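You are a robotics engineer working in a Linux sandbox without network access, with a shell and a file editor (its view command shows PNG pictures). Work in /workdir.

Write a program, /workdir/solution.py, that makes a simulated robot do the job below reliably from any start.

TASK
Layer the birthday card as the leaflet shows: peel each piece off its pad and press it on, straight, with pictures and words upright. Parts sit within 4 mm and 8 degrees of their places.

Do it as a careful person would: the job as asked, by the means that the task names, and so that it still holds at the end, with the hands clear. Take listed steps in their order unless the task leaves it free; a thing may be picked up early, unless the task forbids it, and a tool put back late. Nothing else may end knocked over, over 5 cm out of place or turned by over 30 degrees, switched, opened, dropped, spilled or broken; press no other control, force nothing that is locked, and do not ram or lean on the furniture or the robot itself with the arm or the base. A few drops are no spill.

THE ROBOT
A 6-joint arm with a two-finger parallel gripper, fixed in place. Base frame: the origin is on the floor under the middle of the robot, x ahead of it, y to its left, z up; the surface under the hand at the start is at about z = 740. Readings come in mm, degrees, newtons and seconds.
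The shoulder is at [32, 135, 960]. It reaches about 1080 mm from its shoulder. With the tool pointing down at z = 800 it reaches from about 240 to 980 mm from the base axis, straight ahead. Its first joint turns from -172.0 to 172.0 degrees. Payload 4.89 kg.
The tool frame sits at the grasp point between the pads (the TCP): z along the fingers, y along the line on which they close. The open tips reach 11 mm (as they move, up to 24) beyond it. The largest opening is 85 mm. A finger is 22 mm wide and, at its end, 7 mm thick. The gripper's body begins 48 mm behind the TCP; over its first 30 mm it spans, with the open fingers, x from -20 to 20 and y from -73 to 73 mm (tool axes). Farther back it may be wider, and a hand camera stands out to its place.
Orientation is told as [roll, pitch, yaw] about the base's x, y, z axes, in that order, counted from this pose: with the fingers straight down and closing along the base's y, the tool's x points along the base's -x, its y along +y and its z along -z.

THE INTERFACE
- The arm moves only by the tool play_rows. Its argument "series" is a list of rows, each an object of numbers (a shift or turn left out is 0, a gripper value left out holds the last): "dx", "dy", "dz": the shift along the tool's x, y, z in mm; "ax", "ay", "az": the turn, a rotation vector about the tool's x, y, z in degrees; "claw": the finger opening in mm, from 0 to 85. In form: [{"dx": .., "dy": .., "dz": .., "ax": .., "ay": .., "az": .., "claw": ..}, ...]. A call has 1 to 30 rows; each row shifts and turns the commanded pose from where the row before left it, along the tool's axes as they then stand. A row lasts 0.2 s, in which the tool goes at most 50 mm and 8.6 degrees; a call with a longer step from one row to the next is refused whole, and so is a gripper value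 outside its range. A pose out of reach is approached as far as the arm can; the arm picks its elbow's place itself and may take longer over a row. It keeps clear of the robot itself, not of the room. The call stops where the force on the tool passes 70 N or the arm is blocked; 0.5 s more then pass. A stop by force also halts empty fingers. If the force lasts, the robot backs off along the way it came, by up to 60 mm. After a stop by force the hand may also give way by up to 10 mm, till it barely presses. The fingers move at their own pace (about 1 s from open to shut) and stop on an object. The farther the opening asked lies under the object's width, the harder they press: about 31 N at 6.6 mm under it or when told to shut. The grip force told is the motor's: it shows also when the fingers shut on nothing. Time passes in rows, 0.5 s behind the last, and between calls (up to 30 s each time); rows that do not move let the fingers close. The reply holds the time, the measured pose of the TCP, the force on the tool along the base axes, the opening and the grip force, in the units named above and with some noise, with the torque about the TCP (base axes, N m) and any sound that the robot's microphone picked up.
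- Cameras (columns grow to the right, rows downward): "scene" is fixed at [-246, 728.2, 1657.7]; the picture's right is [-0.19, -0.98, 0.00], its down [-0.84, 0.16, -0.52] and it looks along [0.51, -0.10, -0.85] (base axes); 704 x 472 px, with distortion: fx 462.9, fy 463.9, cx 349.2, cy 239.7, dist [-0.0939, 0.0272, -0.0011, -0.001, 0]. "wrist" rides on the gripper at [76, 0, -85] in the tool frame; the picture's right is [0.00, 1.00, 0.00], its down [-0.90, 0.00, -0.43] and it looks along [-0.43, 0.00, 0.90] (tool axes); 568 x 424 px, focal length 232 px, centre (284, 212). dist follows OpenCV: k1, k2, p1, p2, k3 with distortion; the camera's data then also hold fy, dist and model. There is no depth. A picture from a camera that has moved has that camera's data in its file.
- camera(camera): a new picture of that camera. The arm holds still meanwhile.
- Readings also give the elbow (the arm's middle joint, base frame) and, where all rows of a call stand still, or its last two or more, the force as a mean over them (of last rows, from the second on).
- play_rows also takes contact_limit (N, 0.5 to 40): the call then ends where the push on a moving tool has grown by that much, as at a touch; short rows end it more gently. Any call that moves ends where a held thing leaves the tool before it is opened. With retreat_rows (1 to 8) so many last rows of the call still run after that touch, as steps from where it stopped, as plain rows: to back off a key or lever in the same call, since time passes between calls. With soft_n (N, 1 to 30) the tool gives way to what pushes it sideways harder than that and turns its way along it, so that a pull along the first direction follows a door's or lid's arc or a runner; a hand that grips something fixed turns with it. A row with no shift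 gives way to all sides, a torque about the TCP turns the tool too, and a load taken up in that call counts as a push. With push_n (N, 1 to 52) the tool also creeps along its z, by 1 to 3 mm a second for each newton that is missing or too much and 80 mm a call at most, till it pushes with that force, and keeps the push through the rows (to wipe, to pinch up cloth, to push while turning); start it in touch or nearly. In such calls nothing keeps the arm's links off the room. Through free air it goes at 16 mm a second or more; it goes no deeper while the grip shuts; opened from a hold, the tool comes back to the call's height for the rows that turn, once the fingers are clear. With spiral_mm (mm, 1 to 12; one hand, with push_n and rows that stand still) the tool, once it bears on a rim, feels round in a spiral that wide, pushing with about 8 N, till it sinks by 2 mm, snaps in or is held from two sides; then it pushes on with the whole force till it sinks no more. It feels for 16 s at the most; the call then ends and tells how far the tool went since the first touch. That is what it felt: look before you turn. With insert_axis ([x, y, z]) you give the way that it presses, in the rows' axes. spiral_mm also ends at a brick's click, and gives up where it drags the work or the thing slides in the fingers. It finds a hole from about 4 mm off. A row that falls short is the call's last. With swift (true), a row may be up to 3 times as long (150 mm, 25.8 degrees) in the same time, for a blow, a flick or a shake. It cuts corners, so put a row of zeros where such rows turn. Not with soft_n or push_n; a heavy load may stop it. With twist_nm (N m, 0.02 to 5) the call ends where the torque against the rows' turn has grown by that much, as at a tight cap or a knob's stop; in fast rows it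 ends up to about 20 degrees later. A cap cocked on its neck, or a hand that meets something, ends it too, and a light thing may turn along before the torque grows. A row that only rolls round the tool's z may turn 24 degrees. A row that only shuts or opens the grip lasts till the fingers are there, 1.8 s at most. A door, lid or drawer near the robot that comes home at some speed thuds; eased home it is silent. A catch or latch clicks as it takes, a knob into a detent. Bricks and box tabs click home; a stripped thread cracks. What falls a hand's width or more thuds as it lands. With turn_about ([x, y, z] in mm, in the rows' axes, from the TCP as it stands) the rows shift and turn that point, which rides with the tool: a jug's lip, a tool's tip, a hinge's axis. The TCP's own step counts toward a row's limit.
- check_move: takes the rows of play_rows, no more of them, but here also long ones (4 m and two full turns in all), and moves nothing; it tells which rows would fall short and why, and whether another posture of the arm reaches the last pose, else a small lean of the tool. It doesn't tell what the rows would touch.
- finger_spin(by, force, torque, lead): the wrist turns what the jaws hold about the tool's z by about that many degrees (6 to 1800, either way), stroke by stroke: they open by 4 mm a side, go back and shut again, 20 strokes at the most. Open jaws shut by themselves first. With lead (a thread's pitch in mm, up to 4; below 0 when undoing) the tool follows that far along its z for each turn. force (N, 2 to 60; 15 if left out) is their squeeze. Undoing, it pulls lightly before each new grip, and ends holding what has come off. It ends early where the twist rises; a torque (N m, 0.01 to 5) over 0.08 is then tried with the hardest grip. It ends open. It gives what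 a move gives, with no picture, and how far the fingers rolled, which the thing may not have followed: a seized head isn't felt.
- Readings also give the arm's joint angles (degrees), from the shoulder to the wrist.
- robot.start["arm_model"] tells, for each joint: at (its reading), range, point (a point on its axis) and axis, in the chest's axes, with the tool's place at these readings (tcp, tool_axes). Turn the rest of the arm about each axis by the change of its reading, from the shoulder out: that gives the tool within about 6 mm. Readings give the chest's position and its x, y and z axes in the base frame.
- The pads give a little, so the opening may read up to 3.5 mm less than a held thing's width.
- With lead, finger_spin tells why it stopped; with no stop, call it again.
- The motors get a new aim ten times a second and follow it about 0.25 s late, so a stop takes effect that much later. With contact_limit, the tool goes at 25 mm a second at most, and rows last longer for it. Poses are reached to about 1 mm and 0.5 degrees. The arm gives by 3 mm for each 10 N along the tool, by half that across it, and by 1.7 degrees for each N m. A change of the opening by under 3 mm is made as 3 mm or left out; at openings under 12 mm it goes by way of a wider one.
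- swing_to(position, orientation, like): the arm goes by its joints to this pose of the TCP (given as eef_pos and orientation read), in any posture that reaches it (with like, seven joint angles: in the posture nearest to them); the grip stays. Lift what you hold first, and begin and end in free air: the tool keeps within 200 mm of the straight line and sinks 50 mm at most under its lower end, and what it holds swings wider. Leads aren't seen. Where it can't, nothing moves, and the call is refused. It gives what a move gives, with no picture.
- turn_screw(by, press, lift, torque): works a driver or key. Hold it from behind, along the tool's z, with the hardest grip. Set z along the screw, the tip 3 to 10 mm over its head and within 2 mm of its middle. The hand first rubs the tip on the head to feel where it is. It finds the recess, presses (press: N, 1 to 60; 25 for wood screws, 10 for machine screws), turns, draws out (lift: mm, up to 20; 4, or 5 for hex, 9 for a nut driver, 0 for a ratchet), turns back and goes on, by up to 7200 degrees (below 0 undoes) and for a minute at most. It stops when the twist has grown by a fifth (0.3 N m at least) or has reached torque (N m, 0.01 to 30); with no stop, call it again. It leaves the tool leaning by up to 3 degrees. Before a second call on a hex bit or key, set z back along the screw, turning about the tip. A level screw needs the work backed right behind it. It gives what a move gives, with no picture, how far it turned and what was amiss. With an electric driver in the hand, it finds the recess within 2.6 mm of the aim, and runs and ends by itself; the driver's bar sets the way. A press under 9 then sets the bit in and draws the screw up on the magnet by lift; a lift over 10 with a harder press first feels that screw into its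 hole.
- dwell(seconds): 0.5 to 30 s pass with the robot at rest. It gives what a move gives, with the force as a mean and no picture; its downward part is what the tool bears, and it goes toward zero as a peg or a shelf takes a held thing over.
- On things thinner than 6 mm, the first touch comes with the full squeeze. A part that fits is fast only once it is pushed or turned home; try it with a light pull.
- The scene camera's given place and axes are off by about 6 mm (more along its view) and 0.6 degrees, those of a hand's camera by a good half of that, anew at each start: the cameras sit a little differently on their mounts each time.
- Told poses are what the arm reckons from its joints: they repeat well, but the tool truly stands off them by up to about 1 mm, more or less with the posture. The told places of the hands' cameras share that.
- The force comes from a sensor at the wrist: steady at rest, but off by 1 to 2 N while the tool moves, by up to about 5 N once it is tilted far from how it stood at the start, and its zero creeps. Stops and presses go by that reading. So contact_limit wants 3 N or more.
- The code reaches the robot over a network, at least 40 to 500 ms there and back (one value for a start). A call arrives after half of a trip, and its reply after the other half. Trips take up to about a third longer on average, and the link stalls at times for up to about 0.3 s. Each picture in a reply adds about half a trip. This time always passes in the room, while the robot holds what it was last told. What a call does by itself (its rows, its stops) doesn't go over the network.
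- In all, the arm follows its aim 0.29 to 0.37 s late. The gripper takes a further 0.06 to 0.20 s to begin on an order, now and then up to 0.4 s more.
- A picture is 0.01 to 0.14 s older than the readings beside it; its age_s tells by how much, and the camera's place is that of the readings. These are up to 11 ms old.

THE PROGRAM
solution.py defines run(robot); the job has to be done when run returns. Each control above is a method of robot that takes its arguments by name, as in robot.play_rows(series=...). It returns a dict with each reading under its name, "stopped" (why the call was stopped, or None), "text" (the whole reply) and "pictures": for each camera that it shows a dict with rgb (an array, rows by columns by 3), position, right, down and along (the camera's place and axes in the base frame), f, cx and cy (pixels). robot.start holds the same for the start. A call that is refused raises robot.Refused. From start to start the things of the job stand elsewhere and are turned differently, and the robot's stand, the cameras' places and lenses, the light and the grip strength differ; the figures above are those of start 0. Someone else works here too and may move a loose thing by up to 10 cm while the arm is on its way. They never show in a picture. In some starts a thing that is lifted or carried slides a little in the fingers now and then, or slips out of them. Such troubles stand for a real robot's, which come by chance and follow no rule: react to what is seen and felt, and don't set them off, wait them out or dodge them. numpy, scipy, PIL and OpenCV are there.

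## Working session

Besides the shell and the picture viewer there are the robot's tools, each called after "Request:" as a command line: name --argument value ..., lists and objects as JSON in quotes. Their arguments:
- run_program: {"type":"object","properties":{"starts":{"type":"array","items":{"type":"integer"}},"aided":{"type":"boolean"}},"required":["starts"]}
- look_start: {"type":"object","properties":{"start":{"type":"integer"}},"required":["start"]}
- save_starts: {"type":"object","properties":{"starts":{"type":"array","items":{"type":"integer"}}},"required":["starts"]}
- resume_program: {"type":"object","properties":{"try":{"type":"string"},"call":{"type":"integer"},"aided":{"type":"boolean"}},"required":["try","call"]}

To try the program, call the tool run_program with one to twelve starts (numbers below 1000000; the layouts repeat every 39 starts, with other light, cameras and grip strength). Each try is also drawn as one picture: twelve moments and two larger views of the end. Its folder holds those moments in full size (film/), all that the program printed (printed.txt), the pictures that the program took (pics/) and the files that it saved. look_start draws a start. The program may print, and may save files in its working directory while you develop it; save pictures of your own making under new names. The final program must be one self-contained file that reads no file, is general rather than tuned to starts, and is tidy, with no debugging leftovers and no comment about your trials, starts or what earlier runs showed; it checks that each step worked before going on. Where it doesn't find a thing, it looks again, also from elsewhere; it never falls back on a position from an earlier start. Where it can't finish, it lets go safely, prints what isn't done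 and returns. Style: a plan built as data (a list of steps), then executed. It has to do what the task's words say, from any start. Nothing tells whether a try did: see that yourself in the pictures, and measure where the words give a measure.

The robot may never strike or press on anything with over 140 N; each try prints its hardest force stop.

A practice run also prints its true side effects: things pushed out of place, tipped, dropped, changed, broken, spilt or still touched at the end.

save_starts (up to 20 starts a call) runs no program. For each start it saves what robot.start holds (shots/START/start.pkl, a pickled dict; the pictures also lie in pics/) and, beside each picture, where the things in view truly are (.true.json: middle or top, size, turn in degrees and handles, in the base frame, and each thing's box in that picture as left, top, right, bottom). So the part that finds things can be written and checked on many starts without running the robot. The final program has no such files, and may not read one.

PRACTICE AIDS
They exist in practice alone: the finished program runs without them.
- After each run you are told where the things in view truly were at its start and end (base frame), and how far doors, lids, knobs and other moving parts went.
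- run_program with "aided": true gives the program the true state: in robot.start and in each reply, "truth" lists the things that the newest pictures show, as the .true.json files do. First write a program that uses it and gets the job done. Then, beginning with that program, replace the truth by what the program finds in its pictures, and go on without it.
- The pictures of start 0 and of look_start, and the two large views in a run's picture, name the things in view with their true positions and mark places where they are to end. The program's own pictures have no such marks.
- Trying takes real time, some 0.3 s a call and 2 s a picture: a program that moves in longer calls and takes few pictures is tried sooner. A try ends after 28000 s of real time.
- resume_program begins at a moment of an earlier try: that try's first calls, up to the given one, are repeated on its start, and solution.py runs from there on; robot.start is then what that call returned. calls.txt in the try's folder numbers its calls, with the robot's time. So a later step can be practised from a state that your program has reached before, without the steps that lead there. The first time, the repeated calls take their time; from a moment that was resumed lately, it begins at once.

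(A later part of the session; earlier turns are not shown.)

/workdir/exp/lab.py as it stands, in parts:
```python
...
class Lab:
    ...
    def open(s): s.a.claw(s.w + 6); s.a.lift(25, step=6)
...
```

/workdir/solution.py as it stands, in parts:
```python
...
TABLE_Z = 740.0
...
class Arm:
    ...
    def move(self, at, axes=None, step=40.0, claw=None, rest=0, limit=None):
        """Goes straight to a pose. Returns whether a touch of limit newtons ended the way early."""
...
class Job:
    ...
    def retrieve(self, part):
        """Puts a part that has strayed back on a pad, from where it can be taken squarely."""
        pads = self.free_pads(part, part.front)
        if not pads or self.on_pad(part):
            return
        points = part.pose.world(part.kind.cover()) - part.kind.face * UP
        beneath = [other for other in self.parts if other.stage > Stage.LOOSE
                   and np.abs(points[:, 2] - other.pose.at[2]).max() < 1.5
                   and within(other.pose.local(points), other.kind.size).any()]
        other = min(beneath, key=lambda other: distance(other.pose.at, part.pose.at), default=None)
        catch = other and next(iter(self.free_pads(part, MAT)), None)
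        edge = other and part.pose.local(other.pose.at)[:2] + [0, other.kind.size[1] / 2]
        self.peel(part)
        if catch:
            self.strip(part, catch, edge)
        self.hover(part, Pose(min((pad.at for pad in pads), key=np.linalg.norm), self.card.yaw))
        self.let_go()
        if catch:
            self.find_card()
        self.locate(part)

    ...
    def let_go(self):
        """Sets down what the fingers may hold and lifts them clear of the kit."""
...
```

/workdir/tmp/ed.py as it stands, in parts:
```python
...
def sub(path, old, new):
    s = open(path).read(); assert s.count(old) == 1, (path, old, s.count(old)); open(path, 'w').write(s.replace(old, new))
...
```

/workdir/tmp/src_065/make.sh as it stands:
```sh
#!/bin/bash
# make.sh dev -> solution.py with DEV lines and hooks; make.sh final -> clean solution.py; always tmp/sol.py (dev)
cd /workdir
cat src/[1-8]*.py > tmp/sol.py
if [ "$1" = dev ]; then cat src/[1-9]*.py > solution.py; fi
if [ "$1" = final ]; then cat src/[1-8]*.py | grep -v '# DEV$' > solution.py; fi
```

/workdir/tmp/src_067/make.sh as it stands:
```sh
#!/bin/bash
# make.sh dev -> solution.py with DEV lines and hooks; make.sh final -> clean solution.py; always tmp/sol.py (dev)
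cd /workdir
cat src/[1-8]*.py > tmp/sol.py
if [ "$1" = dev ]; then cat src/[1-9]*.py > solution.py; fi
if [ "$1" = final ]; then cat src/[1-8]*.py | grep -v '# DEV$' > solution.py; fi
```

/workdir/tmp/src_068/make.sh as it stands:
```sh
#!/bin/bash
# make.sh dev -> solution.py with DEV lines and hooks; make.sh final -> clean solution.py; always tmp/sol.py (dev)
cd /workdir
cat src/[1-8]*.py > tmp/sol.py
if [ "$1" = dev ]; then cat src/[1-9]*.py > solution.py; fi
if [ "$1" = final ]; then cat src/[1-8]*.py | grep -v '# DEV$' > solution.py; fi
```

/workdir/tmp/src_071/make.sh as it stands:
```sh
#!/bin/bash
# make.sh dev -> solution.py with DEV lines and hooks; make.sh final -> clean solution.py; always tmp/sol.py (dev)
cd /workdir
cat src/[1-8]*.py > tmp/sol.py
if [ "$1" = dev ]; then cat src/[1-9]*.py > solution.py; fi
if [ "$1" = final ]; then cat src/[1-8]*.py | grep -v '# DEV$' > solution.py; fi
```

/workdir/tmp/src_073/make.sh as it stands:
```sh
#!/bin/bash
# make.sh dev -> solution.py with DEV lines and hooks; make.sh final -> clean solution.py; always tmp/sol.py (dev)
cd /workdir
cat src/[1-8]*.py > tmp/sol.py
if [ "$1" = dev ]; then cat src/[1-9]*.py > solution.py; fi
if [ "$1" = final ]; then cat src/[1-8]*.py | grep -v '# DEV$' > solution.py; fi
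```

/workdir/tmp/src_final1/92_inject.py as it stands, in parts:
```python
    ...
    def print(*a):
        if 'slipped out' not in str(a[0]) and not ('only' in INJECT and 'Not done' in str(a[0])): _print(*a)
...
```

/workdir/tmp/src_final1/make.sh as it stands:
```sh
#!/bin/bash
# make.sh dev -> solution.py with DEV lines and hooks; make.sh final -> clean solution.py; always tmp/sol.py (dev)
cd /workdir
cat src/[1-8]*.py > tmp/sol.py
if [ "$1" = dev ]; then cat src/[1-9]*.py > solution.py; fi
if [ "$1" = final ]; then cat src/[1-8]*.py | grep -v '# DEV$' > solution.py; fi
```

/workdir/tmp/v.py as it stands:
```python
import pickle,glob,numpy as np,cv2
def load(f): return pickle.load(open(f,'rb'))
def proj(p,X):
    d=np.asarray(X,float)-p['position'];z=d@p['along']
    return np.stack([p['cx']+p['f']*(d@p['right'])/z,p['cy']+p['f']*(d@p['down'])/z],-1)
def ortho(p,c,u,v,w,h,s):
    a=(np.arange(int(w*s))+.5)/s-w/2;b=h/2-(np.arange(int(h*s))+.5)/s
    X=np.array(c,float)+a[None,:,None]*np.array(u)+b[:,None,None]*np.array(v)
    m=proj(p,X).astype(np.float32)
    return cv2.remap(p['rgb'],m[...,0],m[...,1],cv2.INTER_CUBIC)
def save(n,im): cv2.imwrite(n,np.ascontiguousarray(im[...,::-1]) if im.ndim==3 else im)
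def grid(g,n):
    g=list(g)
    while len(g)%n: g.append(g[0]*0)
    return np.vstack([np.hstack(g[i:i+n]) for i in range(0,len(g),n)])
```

View /workdir/runs/080_start1024/film.png

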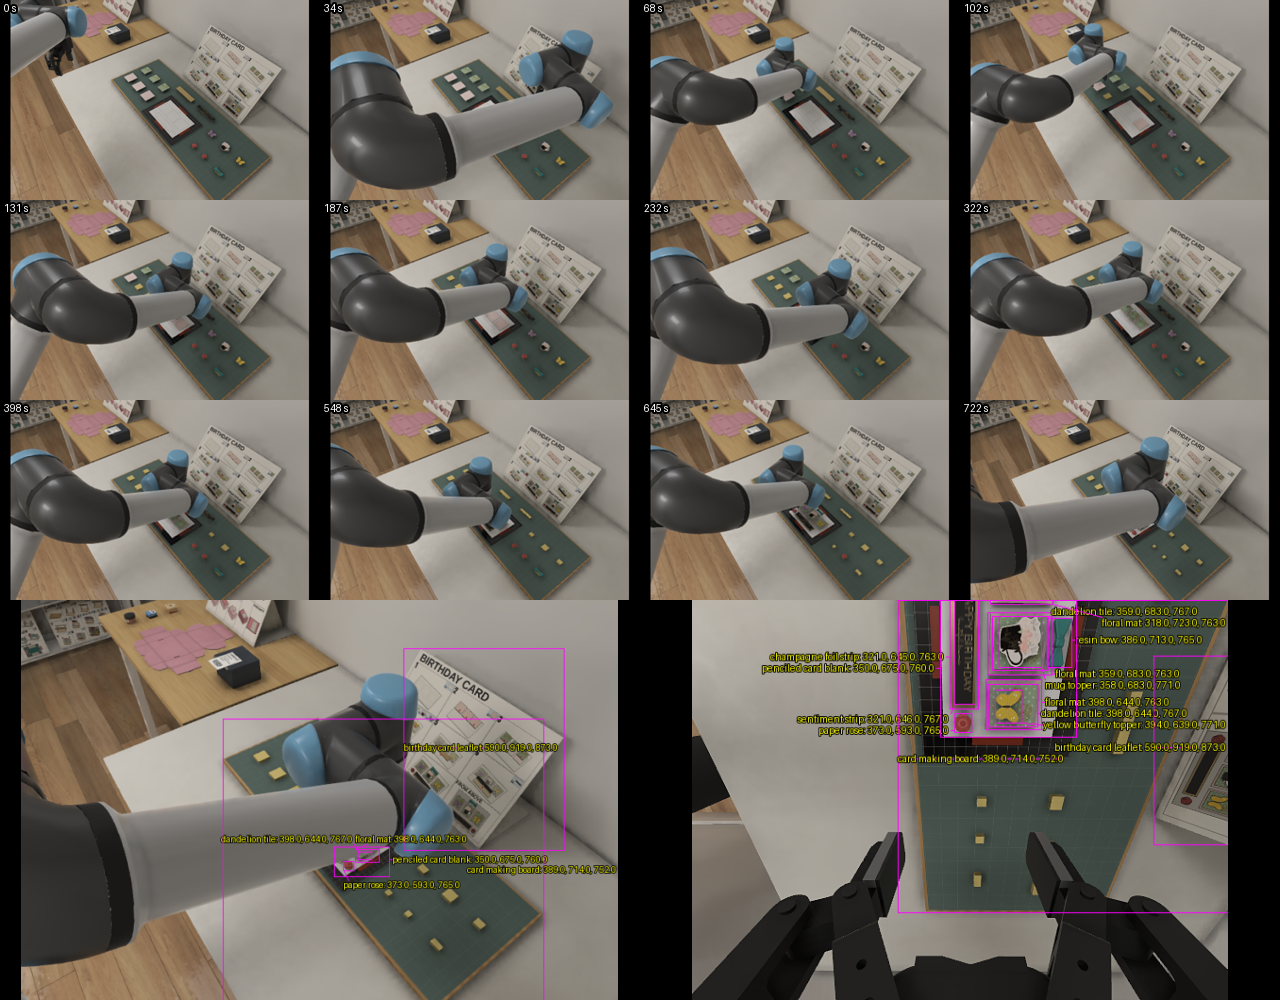

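```bash
cd /workdir && python3 - <<'E'
import sys; sys.path.insert(0,'tmp')
from ed import *
sub(J,"""        self.let_go()
        self.arm.move([*self.arm.at[:2], max(self.arm.at[2], TABLE_Z + 200)])
""",'''        """Brings the empty hand high over the card's middle."""
        self.let_go()
        self.arm.move([*(self.card or self.arm).at[:2], max(self.arm.at[2], TABLE_Z + 220)])
''')
E
src/make.sh final; rm -rf tmp/src_final2; cp -r src tmp/src_final2; cp solution.py tmp/final2.py; md5sum solution.py
cat > tmp/meas.py <<'E'
"""stdin lines: start cardx cardy cardyaw then 14x (x y z yaw) in the reply's order"""
import sys,numpy as np
P=[(56,12,763),(56,12,767),(0,12,763),(0,12,767),(-56,12,763),(-56,12,767),(0,12,771),(-56,6,771),(56,6,771),(0,-41,763),(0,-41,767),(-73,-41,765),(73,-41,765),(0,52,765)]
for l in sys.stdin:
    v=np.array(l.replace(',',' ').split(),float); a=np.radians(v[3]); R=np.array([[np.cos(a),-np.sin(a)],[np.sin(a),np.cos(a)]]); q=v[4:].reshape(14,4); p=np.array(P)
    e=np.linalg.norm((q[:,:2]-v[1:3])@R-p[:,:2],axis=1); y=np.abs((q[:,3]-v[3]+180)%360-180)
    print(int(v[0]),'worst mm %.1f (#%d) deg %.0f (#%d) dz %.0f'%(e.max(),e.argmax(),y.max(),y.argmax(),np.abs(q[:,2]-p[:,2]).max()))
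E
```

```text
c95beebdbee334a9be30d4349984b5db  solution.py
```

Request:
run_program --starts '[2001,2008,2015,2022,2029,2036]'

```text
start 2001: the program ran to its end; ended at 645 s after 432 calls; force stops 0; side effects: none; picture: runs/081_start2001/film.png
truly, at the start (base frame, mm): floral mat middle [145.0, 788.0, 766.0], turned -45.0 degrees; dandelion tile middle [216.0, 859.0, 766.0], turned -45.0 degrees; floral mat middle [87.0, 846.0, 766.0], turned -45.0 degrees; dandelion tile middle [158.0, 917.0, 766.0], turned -45.0 degrees; floral mat middle [29.0, 904.0, 766.0], turned -45.0 degrees; dandelion tile middle [100.0, 975.0, 766.0], turned -45.0 degrees; mug topper middle [519.0, 555.0, 766.0], turned -45.0 degrees; purple butterfly topper middle [463.0, 612.0, 766.0], turned -45.0 degrees; yellow butterfly topper middle [576.0, 499.0, 766.0], turned -45.0 degrees; champagne foil strip middle [329.0, 831.0, 766.0], turned -45.0 degrees; sentiment strip middle [435.0, 725.0, 766.0], turned -45.0 degrees; paper rose middle [392.0, 541.0, 769.0], turned -45.0 degrees; paper rose middle [435.0, 499.0, 769.0], turned -45.0 degrees; resin bow middle [491.0, 442.0, 768.0], turned -45.0 degrees; penciled card blank middle [279.0, 675.0, 760.0], turned -45.0 degrees; card making board middle [318.0, 714.0, 752.0], turned -45.0 degrees
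truly, at the end (base frame, mm): floral mat middle [328.0, 645.0, 763.0], turned -45.0 degrees; dandelion tile middle [327.0, 645.0, 767.0], turned -45.0 degrees; floral mat middle [287.0, 684.0, 763.0], turned -45.0 degrees; dandelion tile middle [287.0, 684.0, 767.0], turned -45.0 degrees; floral mat middle [248.0, 724.0, 763.0], turned -45.0 degrees; dandelion tile middle [248.0, 723.0, 767.0], turned -45.0 degrees; mug topper middle [286.0, 685.0, 771.0], turned -46.0 degrees; purple butterfly topper middle [243.0, 719.0, 771.0], turned -46.0 degrees; yellow butterfly topper middle [323.0, 640.0, 771.0], turned -44.0 degrees; champagne foil strip middle [250.0, 646.0, 763.0], turned -45.0 degrees; sentiment strip middle [250.0, 646.0, 767.0], turned -45.0 degrees; paper rose middle [199.0, 698.0, 765.0], turned -44.0 degrees; paper rose middle [301.0, 595.0, 765.0], turned -44.0 degrees; resin bow middle [316.0, 713.0, 765.0], turned -45.0 degrees; penciled card blank middle [279.0, 676.0, 760.0], turned -45.0 degrees; card making board middle [318.0, 714.0, 752.0], turned -45.0 degrees
The card is finished.

start 2008: the program ran to its end; ended at 585 s after 405 calls; force stops 0; side effects: none; picture: runs/081_start2008/film.png
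truly, at the start (base frame, mm): floral mat middle [110.0, 753.0, 766.0], turned -45.0 degrees; dandelion tile middle [180.0, 824.0, 766.0], turned -45.0 degrees; floral mat middle [52.0, 811.0, 766.0], turned -45.0 degrees; dandelion tile middle [122.0, 882.0, 766.0], turned -45.0 degrees; floral mat middle [-6.0, 869.0, 766.0], turned -45.0 degrees; dandelion tile middle [64.0, 940.0, 766.0], turned -45.0 degrees; mug topper middle [484.0, 520.0, 766.0], turned -45.0 degrees; purple butterfly topper middle [428.0, 576.0, 766.0], turned -45.0 degrees; yellow butterfly topper middle [541.0, 463.0, 766.0], turned -45.0 degrees; champagne foil strip middle [293.0, 795.0, 766.0], turned -45.0 degrees; sentiment strip middle [400.0, 689.0, 766.0], turned -45.0 degrees; paper rose middle [357.0, 506.0, 769.0], turned -45.0 degrees; paper rose middle [400.0, 463.0, 769.0], turned -45.0 degrees; resin bow middle [456.0, 407.0, 768.0], turned -45.0 degrees
truly, at the end (base frame, mm): floral mat middle [292.0, 608.0, 763.0], turned -45.0 degrees; dandelion tile middle [292.0, 608.0, 767.0], turned -45.0 degrees; floral mat middle [252.0, 648.0, 763.0], turned -45.0 degrees; dandelion tile middle [251.0, 648.0, 767.0], turned -45.0 degrees; floral mat middle [212.0, 688.0, 763.0], turned -46.0 degrees; dandelion tile middle [211.0, 688.0, 767.0], turned -45.0 degrees; mug topper middle [252.0, 648.0, 771.0], turned -46.0 degrees; purple butterfly topper middle [207.0, 684.0, 771.0], turned -44.0 degrees; yellow butterfly topper middle [288.0, 604.0, 771.0], turned -45.0 degrees; champagne foil strip middle [215.0, 610.0, 763.0], turned -45.0 degrees; sentiment strip middle [215.0, 610.0, 767.0], turned -45.0 degrees; paper rose middle [163.0, 662.0, 765.0], turned -44.0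 degrees; paper rose middle [266.0, 559.0, 765.0], turned -44.0 degrees; resin bow middle [281.0, 676.0, 765.0], turned -45.0 degrees; penciled card blank middle [244.0, 640.0, 760.0], turned -45.0 degrees; card making board middle [283.0, 679.0, 752.0], turned -45.0 degrees
The card is finished.

start 2015: the program ran to its end; ended at 596 s after 440 calls; force stops 0; side effects: none; picture: runs/081_start2015/film.png
truly, at the start (base frame, mm): floral mat middle [216.0, 788.0, 766.0], turned -45.0 degrees; dandelion tile middle [286.0, 859.0, 766.0], turned -45.0 degrees; floral mat middle [158.0, 846.0, 766.0], turned -45.0 degrees; dandelion tile middle [228.0, 917.0, 766.0], turned -45.0 degrees; floral mat middle [100.0, 904.0, 766.0], turned -45.0 degrees; dandelion tile middle [170.0, 975.0, 766.0], turned -45.0 degrees; mug topper middle [590.0, 555.0, 766.0], turned -45.0 degrees; purple butterfly topper middle [534.0, 612.0, 766.0], turned -45.0 degrees; yellow butterfly topper middle [647.0, 499.0, 766.0], turned -45.0 degrees; champagne foil strip middle [400.0, 831.0, 766.0], turned -45.0 degrees; sentiment strip middle [506.0, 725.0, 766.0], turned -45.0 degrees; paper rose middle [463.0, 541.0, 769.0], turned -45.0 degrees; paper rose middle [506.0, 499.0, 769.0], turned -45.0 degrees; resin bow middle [562.0, 442.0, 768.0], turned -45.0 degrees
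truly, at the end (base frame, mm): floral mat middle [398.0, 645.0, 763.0], turned -45.0 degrees; dandelion tile middle [397.0, 646.0, 767.0], turned -45.0 degrees; floral mat middle [358.0, 685.0, 763.0], turned -45.0 degrees; dandelion tile middle [358.0, 684.0, 767.0], turned -45.0 degrees; floral mat middle [318.0, 725.0, 763.0], turned -45.0 degrees; dandelion tile middle [318.0, 725.0, 767.0], turned -45.0 degrees; mug topper middle [358.0, 685.0, 771.0], turned -45.0 degrees; purple butterfly topper middle [314.0, 720.0, 771.0], turned -46.0 degrees; yellow butterfly topper middle [394.0, 640.0, 771.0], turned -45.0 degrees; champagne foil strip middle [321.0, 647.0, 763.0], turned -45.0 degrees; sentiment strip middle [320.0, 646.0, 767.0], turned -45.0 degrees; paper rose middle [269.0, 699.0, 765.0], turned -45.0 degrees; paper rose middle [373.0, 594.0, 765.0], turned -46.0 degrees; resin bow middle [386.0, 713.0, 765.0], turned -45.0 degrees; penciled card blank middle [350.0, 676.0, 760.0], turned -45.0 degrees; card making board middle [389.0, 714.0, 752.0], turned -45.0 degrees
The card is finished.

start 2022: the program ran to its end; ended at 717 s after 416 calls; force stops 0; side effects: none; picture: runs/081_start2022/film.png
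truly, at the start (base frame, mm): floral mat middle [145.0, 718.0, 766.0], turned -45.0 degrees; dandelion tile middle [216.0, 788.0, 766.0], turned -45.0 degrees; floral mat middle [87.0, 776.0, 766.0], turned -45.0 degrees; dandelion tile middle [158.0, 846.0, 766.0], turned -45.0 degrees; floral mat middle [29.0, 834.0, 766.0], turned -45.0 degrees; dandelion tile middle [100.0, 904.0, 766.0], turned -45.0 degrees; mug topper middle [519.0, 484.0, 766.0], turned -45.0 degrees; purple butterfly topper middle [463.0, 541.0, 766.0], turned -45.0 degrees; yellow butterfly topper middle [576.0, 428.0, 766.0], turned -45.0 degrees; champagne foil strip middle [329.0, 760.0, 766.0], turned -45.0 degrees; sentiment strip middle [435.0, 654.0, 766.0], turned -45.0 degrees; paper rose middle [392.0, 470.0, 769.0], turned -45.0 degrees; paper rose middle [435.0, 428.0, 769.0], turned -45.0 degrees; resin bow middle [491.0, 371.0, 768.0], turned -45.0 degrees
truly, at the end (base frame, mm): floral mat middle [329.0, 575.0, 763.0], turned -45.0 degrees; dandelion tile middle [328.0, 575.0, 767.0], turned -45.0 degrees; floral mat middle [289.0, 613.0, 763.0], turned -44.0 degrees; dandelion tile middle [289.0, 613.0, 767.0], turned -44.0 degrees; floral mat middle [248.0, 654.0, 763.0], turned -44.0 degrees; dandelion tile middle [248.0, 654.0, 767.0], turned -44.0 degrees; mug topper middle [288.0, 613.0, 771.0], turned -45.0 degrees; purple butterfly topper middle [245.0, 649.0, 771.0], turned -46.0 degrees; yellow butterfly topper middle [324.0, 570.0, 771.0], turned -44.0 degrees; champagne foil strip middle [251.0, 576.0, 763.0], turned -44.0 degrees; sentiment strip middle [252.0, 576.0, 767.0], turned -44.0 degrees; paper rose middle [198.0, 628.0, 765.0], turned -45.0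 degrees; paper rose middle [303.0, 524.0, 765.0], turned -44.0 degrees; resin bow middle [315.0, 641.0, 765.0], turned -45.0 degrees; penciled card blank middle [279.0, 604.0, 760.0], turned -45.0 degrees; card making board middle [318.0, 643.0, 752.0], turned -45.0 degrees
The card is finished.

start 2029: the program ran to its end; ended at 634 s after 423 calls; force stops 0; side effects: none; picture: runs/081_start2029/film.png
truly, at the start (base frame, mm): floral mat middle [145.0, 788.0, 766.0], turned -45.0 degrees; dandelion tile middle [216.0, 859.0, 766.0], turned -45.0 degrees; floral mat middle [87.0, 846.0, 766.0], turned -45.0 degrees; dandelion tile middle [158.0, 917.0, 766.0], turned -45.0 degrees; floral mat middle [29.0, 904.0, 766.0], turned -45.0 degrees; dandelion tile middle [100.0, 975.0, 766.0], turned -45.0 degrees; mug topper middle [519.0, 555.0, 766.0], turned -45.0 degrees; purple butterfly topper middle [463.0, 612.0, 766.0], turned -45.0 degrees; yellow butterfly topper middle [576.0, 499.0, 766.0], turned -45.0 degrees; champagne foil strip middle [329.0, 831.0, 766.0], turned -45.0 degrees; sentiment strip middle [435.0, 725.0, 766.0], turned -45.0 degrees; paper rose middle [392.0, 541.0, 769.0], turned -45.0 degrees; paper rose middle [435.0, 499.0, 769.0], turned -45.0 degrees; resin bow middle [491.0, 442.0, 768.0], turned -45.0 degrees
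truly, at the end (base frame, mm): floral mat middle [328.0, 646.0, 763.0], turned -45.0 degrees; dandelion tile middle [328.0, 645.0, 767.0], turned -45.0 degrees; floral mat middle [289.0, 685.0, 763.0], turned -45.0 degrees; dandelion tile middle [289.0, 685.0, 767.0], turned -45.0 degrees; floral mat middle [250.0, 725.0, 763.0], turned -45.0 degrees; dandelion tile middle [250.0, 726.0, 767.0], turned -45.0 degrees; mug topper middle [289.0, 686.0, 771.0], turned -45.0 degrees; purple butterfly topper middle [245.0, 721.0, 771.0], turned -45.0 degrees; yellow butterfly topper middle [324.0, 641.0, 771.0], turned -46.0 degrees; champagne foil strip middle [250.0, 648.0, 763.0], turned -45.0 degrees; sentiment strip middle [251.0, 648.0, 767.0], turned -45.0 degrees; paper rose middle [199.0, 699.0, 765.0], turned -46.0 degrees; paper rose middle [303.0, 595.0, 765.0], turned -46.0 degrees; resin bow middle [316.0, 712.0, 765.0], turned -45.0 degrees; penciled card blank middle [279.0, 676.0, 760.0], turned -45.0 degrees; card making board middle [318.0, 714.0, 752.0], turned -45.0 degrees
The card is finished.

start 2036: the program ran to its end; ended at 727 s after 415 calls; force stops 0; side effects: none; picture: runs/081_start2036/film.png
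truly, at the start (base frame, mm): floral mat middle [74.0, 788.0, 766.0], turned -45.0 degrees; dandelion tile middle [145.0, 859.0, 766.0], turned -45.0 degrees; floral mat middle [16.0, 846.0, 766.0], turned -45.0 degrees; dandelion tile middle [87.0, 917.0, 766.0], turned -45.0 degrees; floral mat middle [-42.0, 904.0, 766.0], turned -45.0 degrees; dandelion tile middle [29.0, 975.0, 766.0], turned -45.0 degrees; mug topper middle [449.0, 555.0, 766.0], turned -45.0 degrees; purple butterfly topper middle [392.0, 612.0, 766.0], turned -45.0 degrees; yellow butterfly topper middle [506.0, 499.0, 766.0], turned -45.0 degrees; champagne foil strip middle [258.0, 831.0, 766.0], turned -45.0 degrees; sentiment strip middle [364.0, 725.0, 766.0], turned -45.0 degrees; paper rose middle [322.0, 541.0, 769.0], turned -45.0 degrees; paper rose middle [364.0, 499.0, 769.0], turned -45.0 degrees; resin bow middle [421.0, 442.0, 768.0], turned -45.0 degrees; penciled card blank middle [209.0, 675.0, 760.0], turned -45.0 degrees; card making board middle [247.0, 714.0, 752.0], turned -45.0 degrees
truly, at the end (base frame, mm): floral mat middle [257.0, 645.0, 763.0], turned -45.0 degrees; dandelion tile middle [257.0, 645.0, 767.0], turned -45.0 degrees; floral mat middle [217.0, 685.0, 763.0], turned -45.0 degrees; dandelion tile middle [217.0, 684.0, 767.0], turned -45.0 degrees; floral mat middle [177.0, 724.0, 763.0], turned -45.0 degrees; dandelion tile middle [177.0, 724.0, 767.0], turned -45.0 degrees; mug topper middle [217.0, 684.0, 771.0], turned -46.0 degrees; purple butterfly topper middle [172.0, 721.0, 771.0], turned -45.0 degrees; yellow butterfly topper middle [252.0, 640.0, 771.0], turned -45.0 degrees; champagne foil strip middle [179.0, 647.0, 763.0],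 turned -45.0 degrees; sentiment strip middle [178.0, 648.0, 767.0], turned -45.0 degrees; paper rose middle [128.0, 699.0, 765.0], turned -34.0 degrees; paper rose middle [231.0, 596.0, 765.0], turned -44.0 degrees; resin bow middle [245.0, 712.0, 765.0], turned -45.0 degrees; penciled card blank middle [208.0, 675.0, 760.0], turned -45.0 degrees; card making board middle [248.0, 714.0, 752.0], turned -45.0 degrees
The card is finished.
```

```bash
cd /workdir; tail -92 runs/081_start2036/calls.txt | head -48 | awk '{printf "%s:%s:%s ", $1,$2,substr($4,1,1)}'; echo; ls runs/081_start2036/pics/*wrist.png | tail -18 | xargs -n1 basename | tr '\n' ' '; python3 - <<'E'
import glob,json,cv2,numpy as np,sys
sys.path.insert(0,'tmp')
from v import save,grid,proj
F=sorted(glob.glob('runs/081_start2036/pics/*wrist.png'))[-17:-12]; g=[]
for f,at in zip(F,([322,541,769],[128,699,790],[128,699,765],[128,699,765],[128,699,765])):
    p=json.load(open(f[:-3]+'json')); im=cv2.imread(f)[...,::-1]; p={k:np.array(v) if isinstance(v,list) else v for k,v in p.items()}
    c=proj(p,at).astype(int); g.append(cv2.resize(np.ascontiguousarray(im[c[1]-40:c[1]+40,c[0]-40:c[0]+40]),None,fx=3.5,fy=3.5,interpolation=cv2.INTER_CUBIC))
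save('tmp/a.png',grid(g,5))
E
```

```text
324:560.4:p 325:560.8:c 326:562.7:p 327:564.2:p 328:566.2:p 329:568.5:p 330:570.8:p 331:575.5:p 332:575.8:c 333:578.2:p 334:580.9:p 335:582.6:p 336:584.9:p 337:585.3:c 338:589.2:p 339:591.4:p 340:594.5:p 341:597.2:p 342:599.3:p 343:599.7:c 344:601.3:p 345:603.6:p 346:605.1:p 347:607.9:p 348:610.6:p 349:612.6:p 350:613.0:c 351:613.6:c 352:617.2:p 353:617.7:c 354:621.7:p 355:622.0:c 356:624.2:p 357:625.7:p 358:627.9:p 359:629.4:p 360:631.1:p 361:633.3:p 362:637.2:p 363:637.6:c 364:639.8:p 365:642.6:p 366:644.1:p 367:646.3:p 368:646.7:c 369:648.3:p 370:650.5:p 371:653.4:p 
399_wrist.png 401_wrist.png 409_wrist.png 415_wrist.png 421_wrist.png 423_wrist.png 425_wrist.png 434_wrist.png 439_wrist.png 445_wrist.png 447_wrist.png 449_wrist.png 451_wrist.png 453_wrist.png 455_wrist.png 459_wrist.png 461_wrist.png 463_wrist.png 
```

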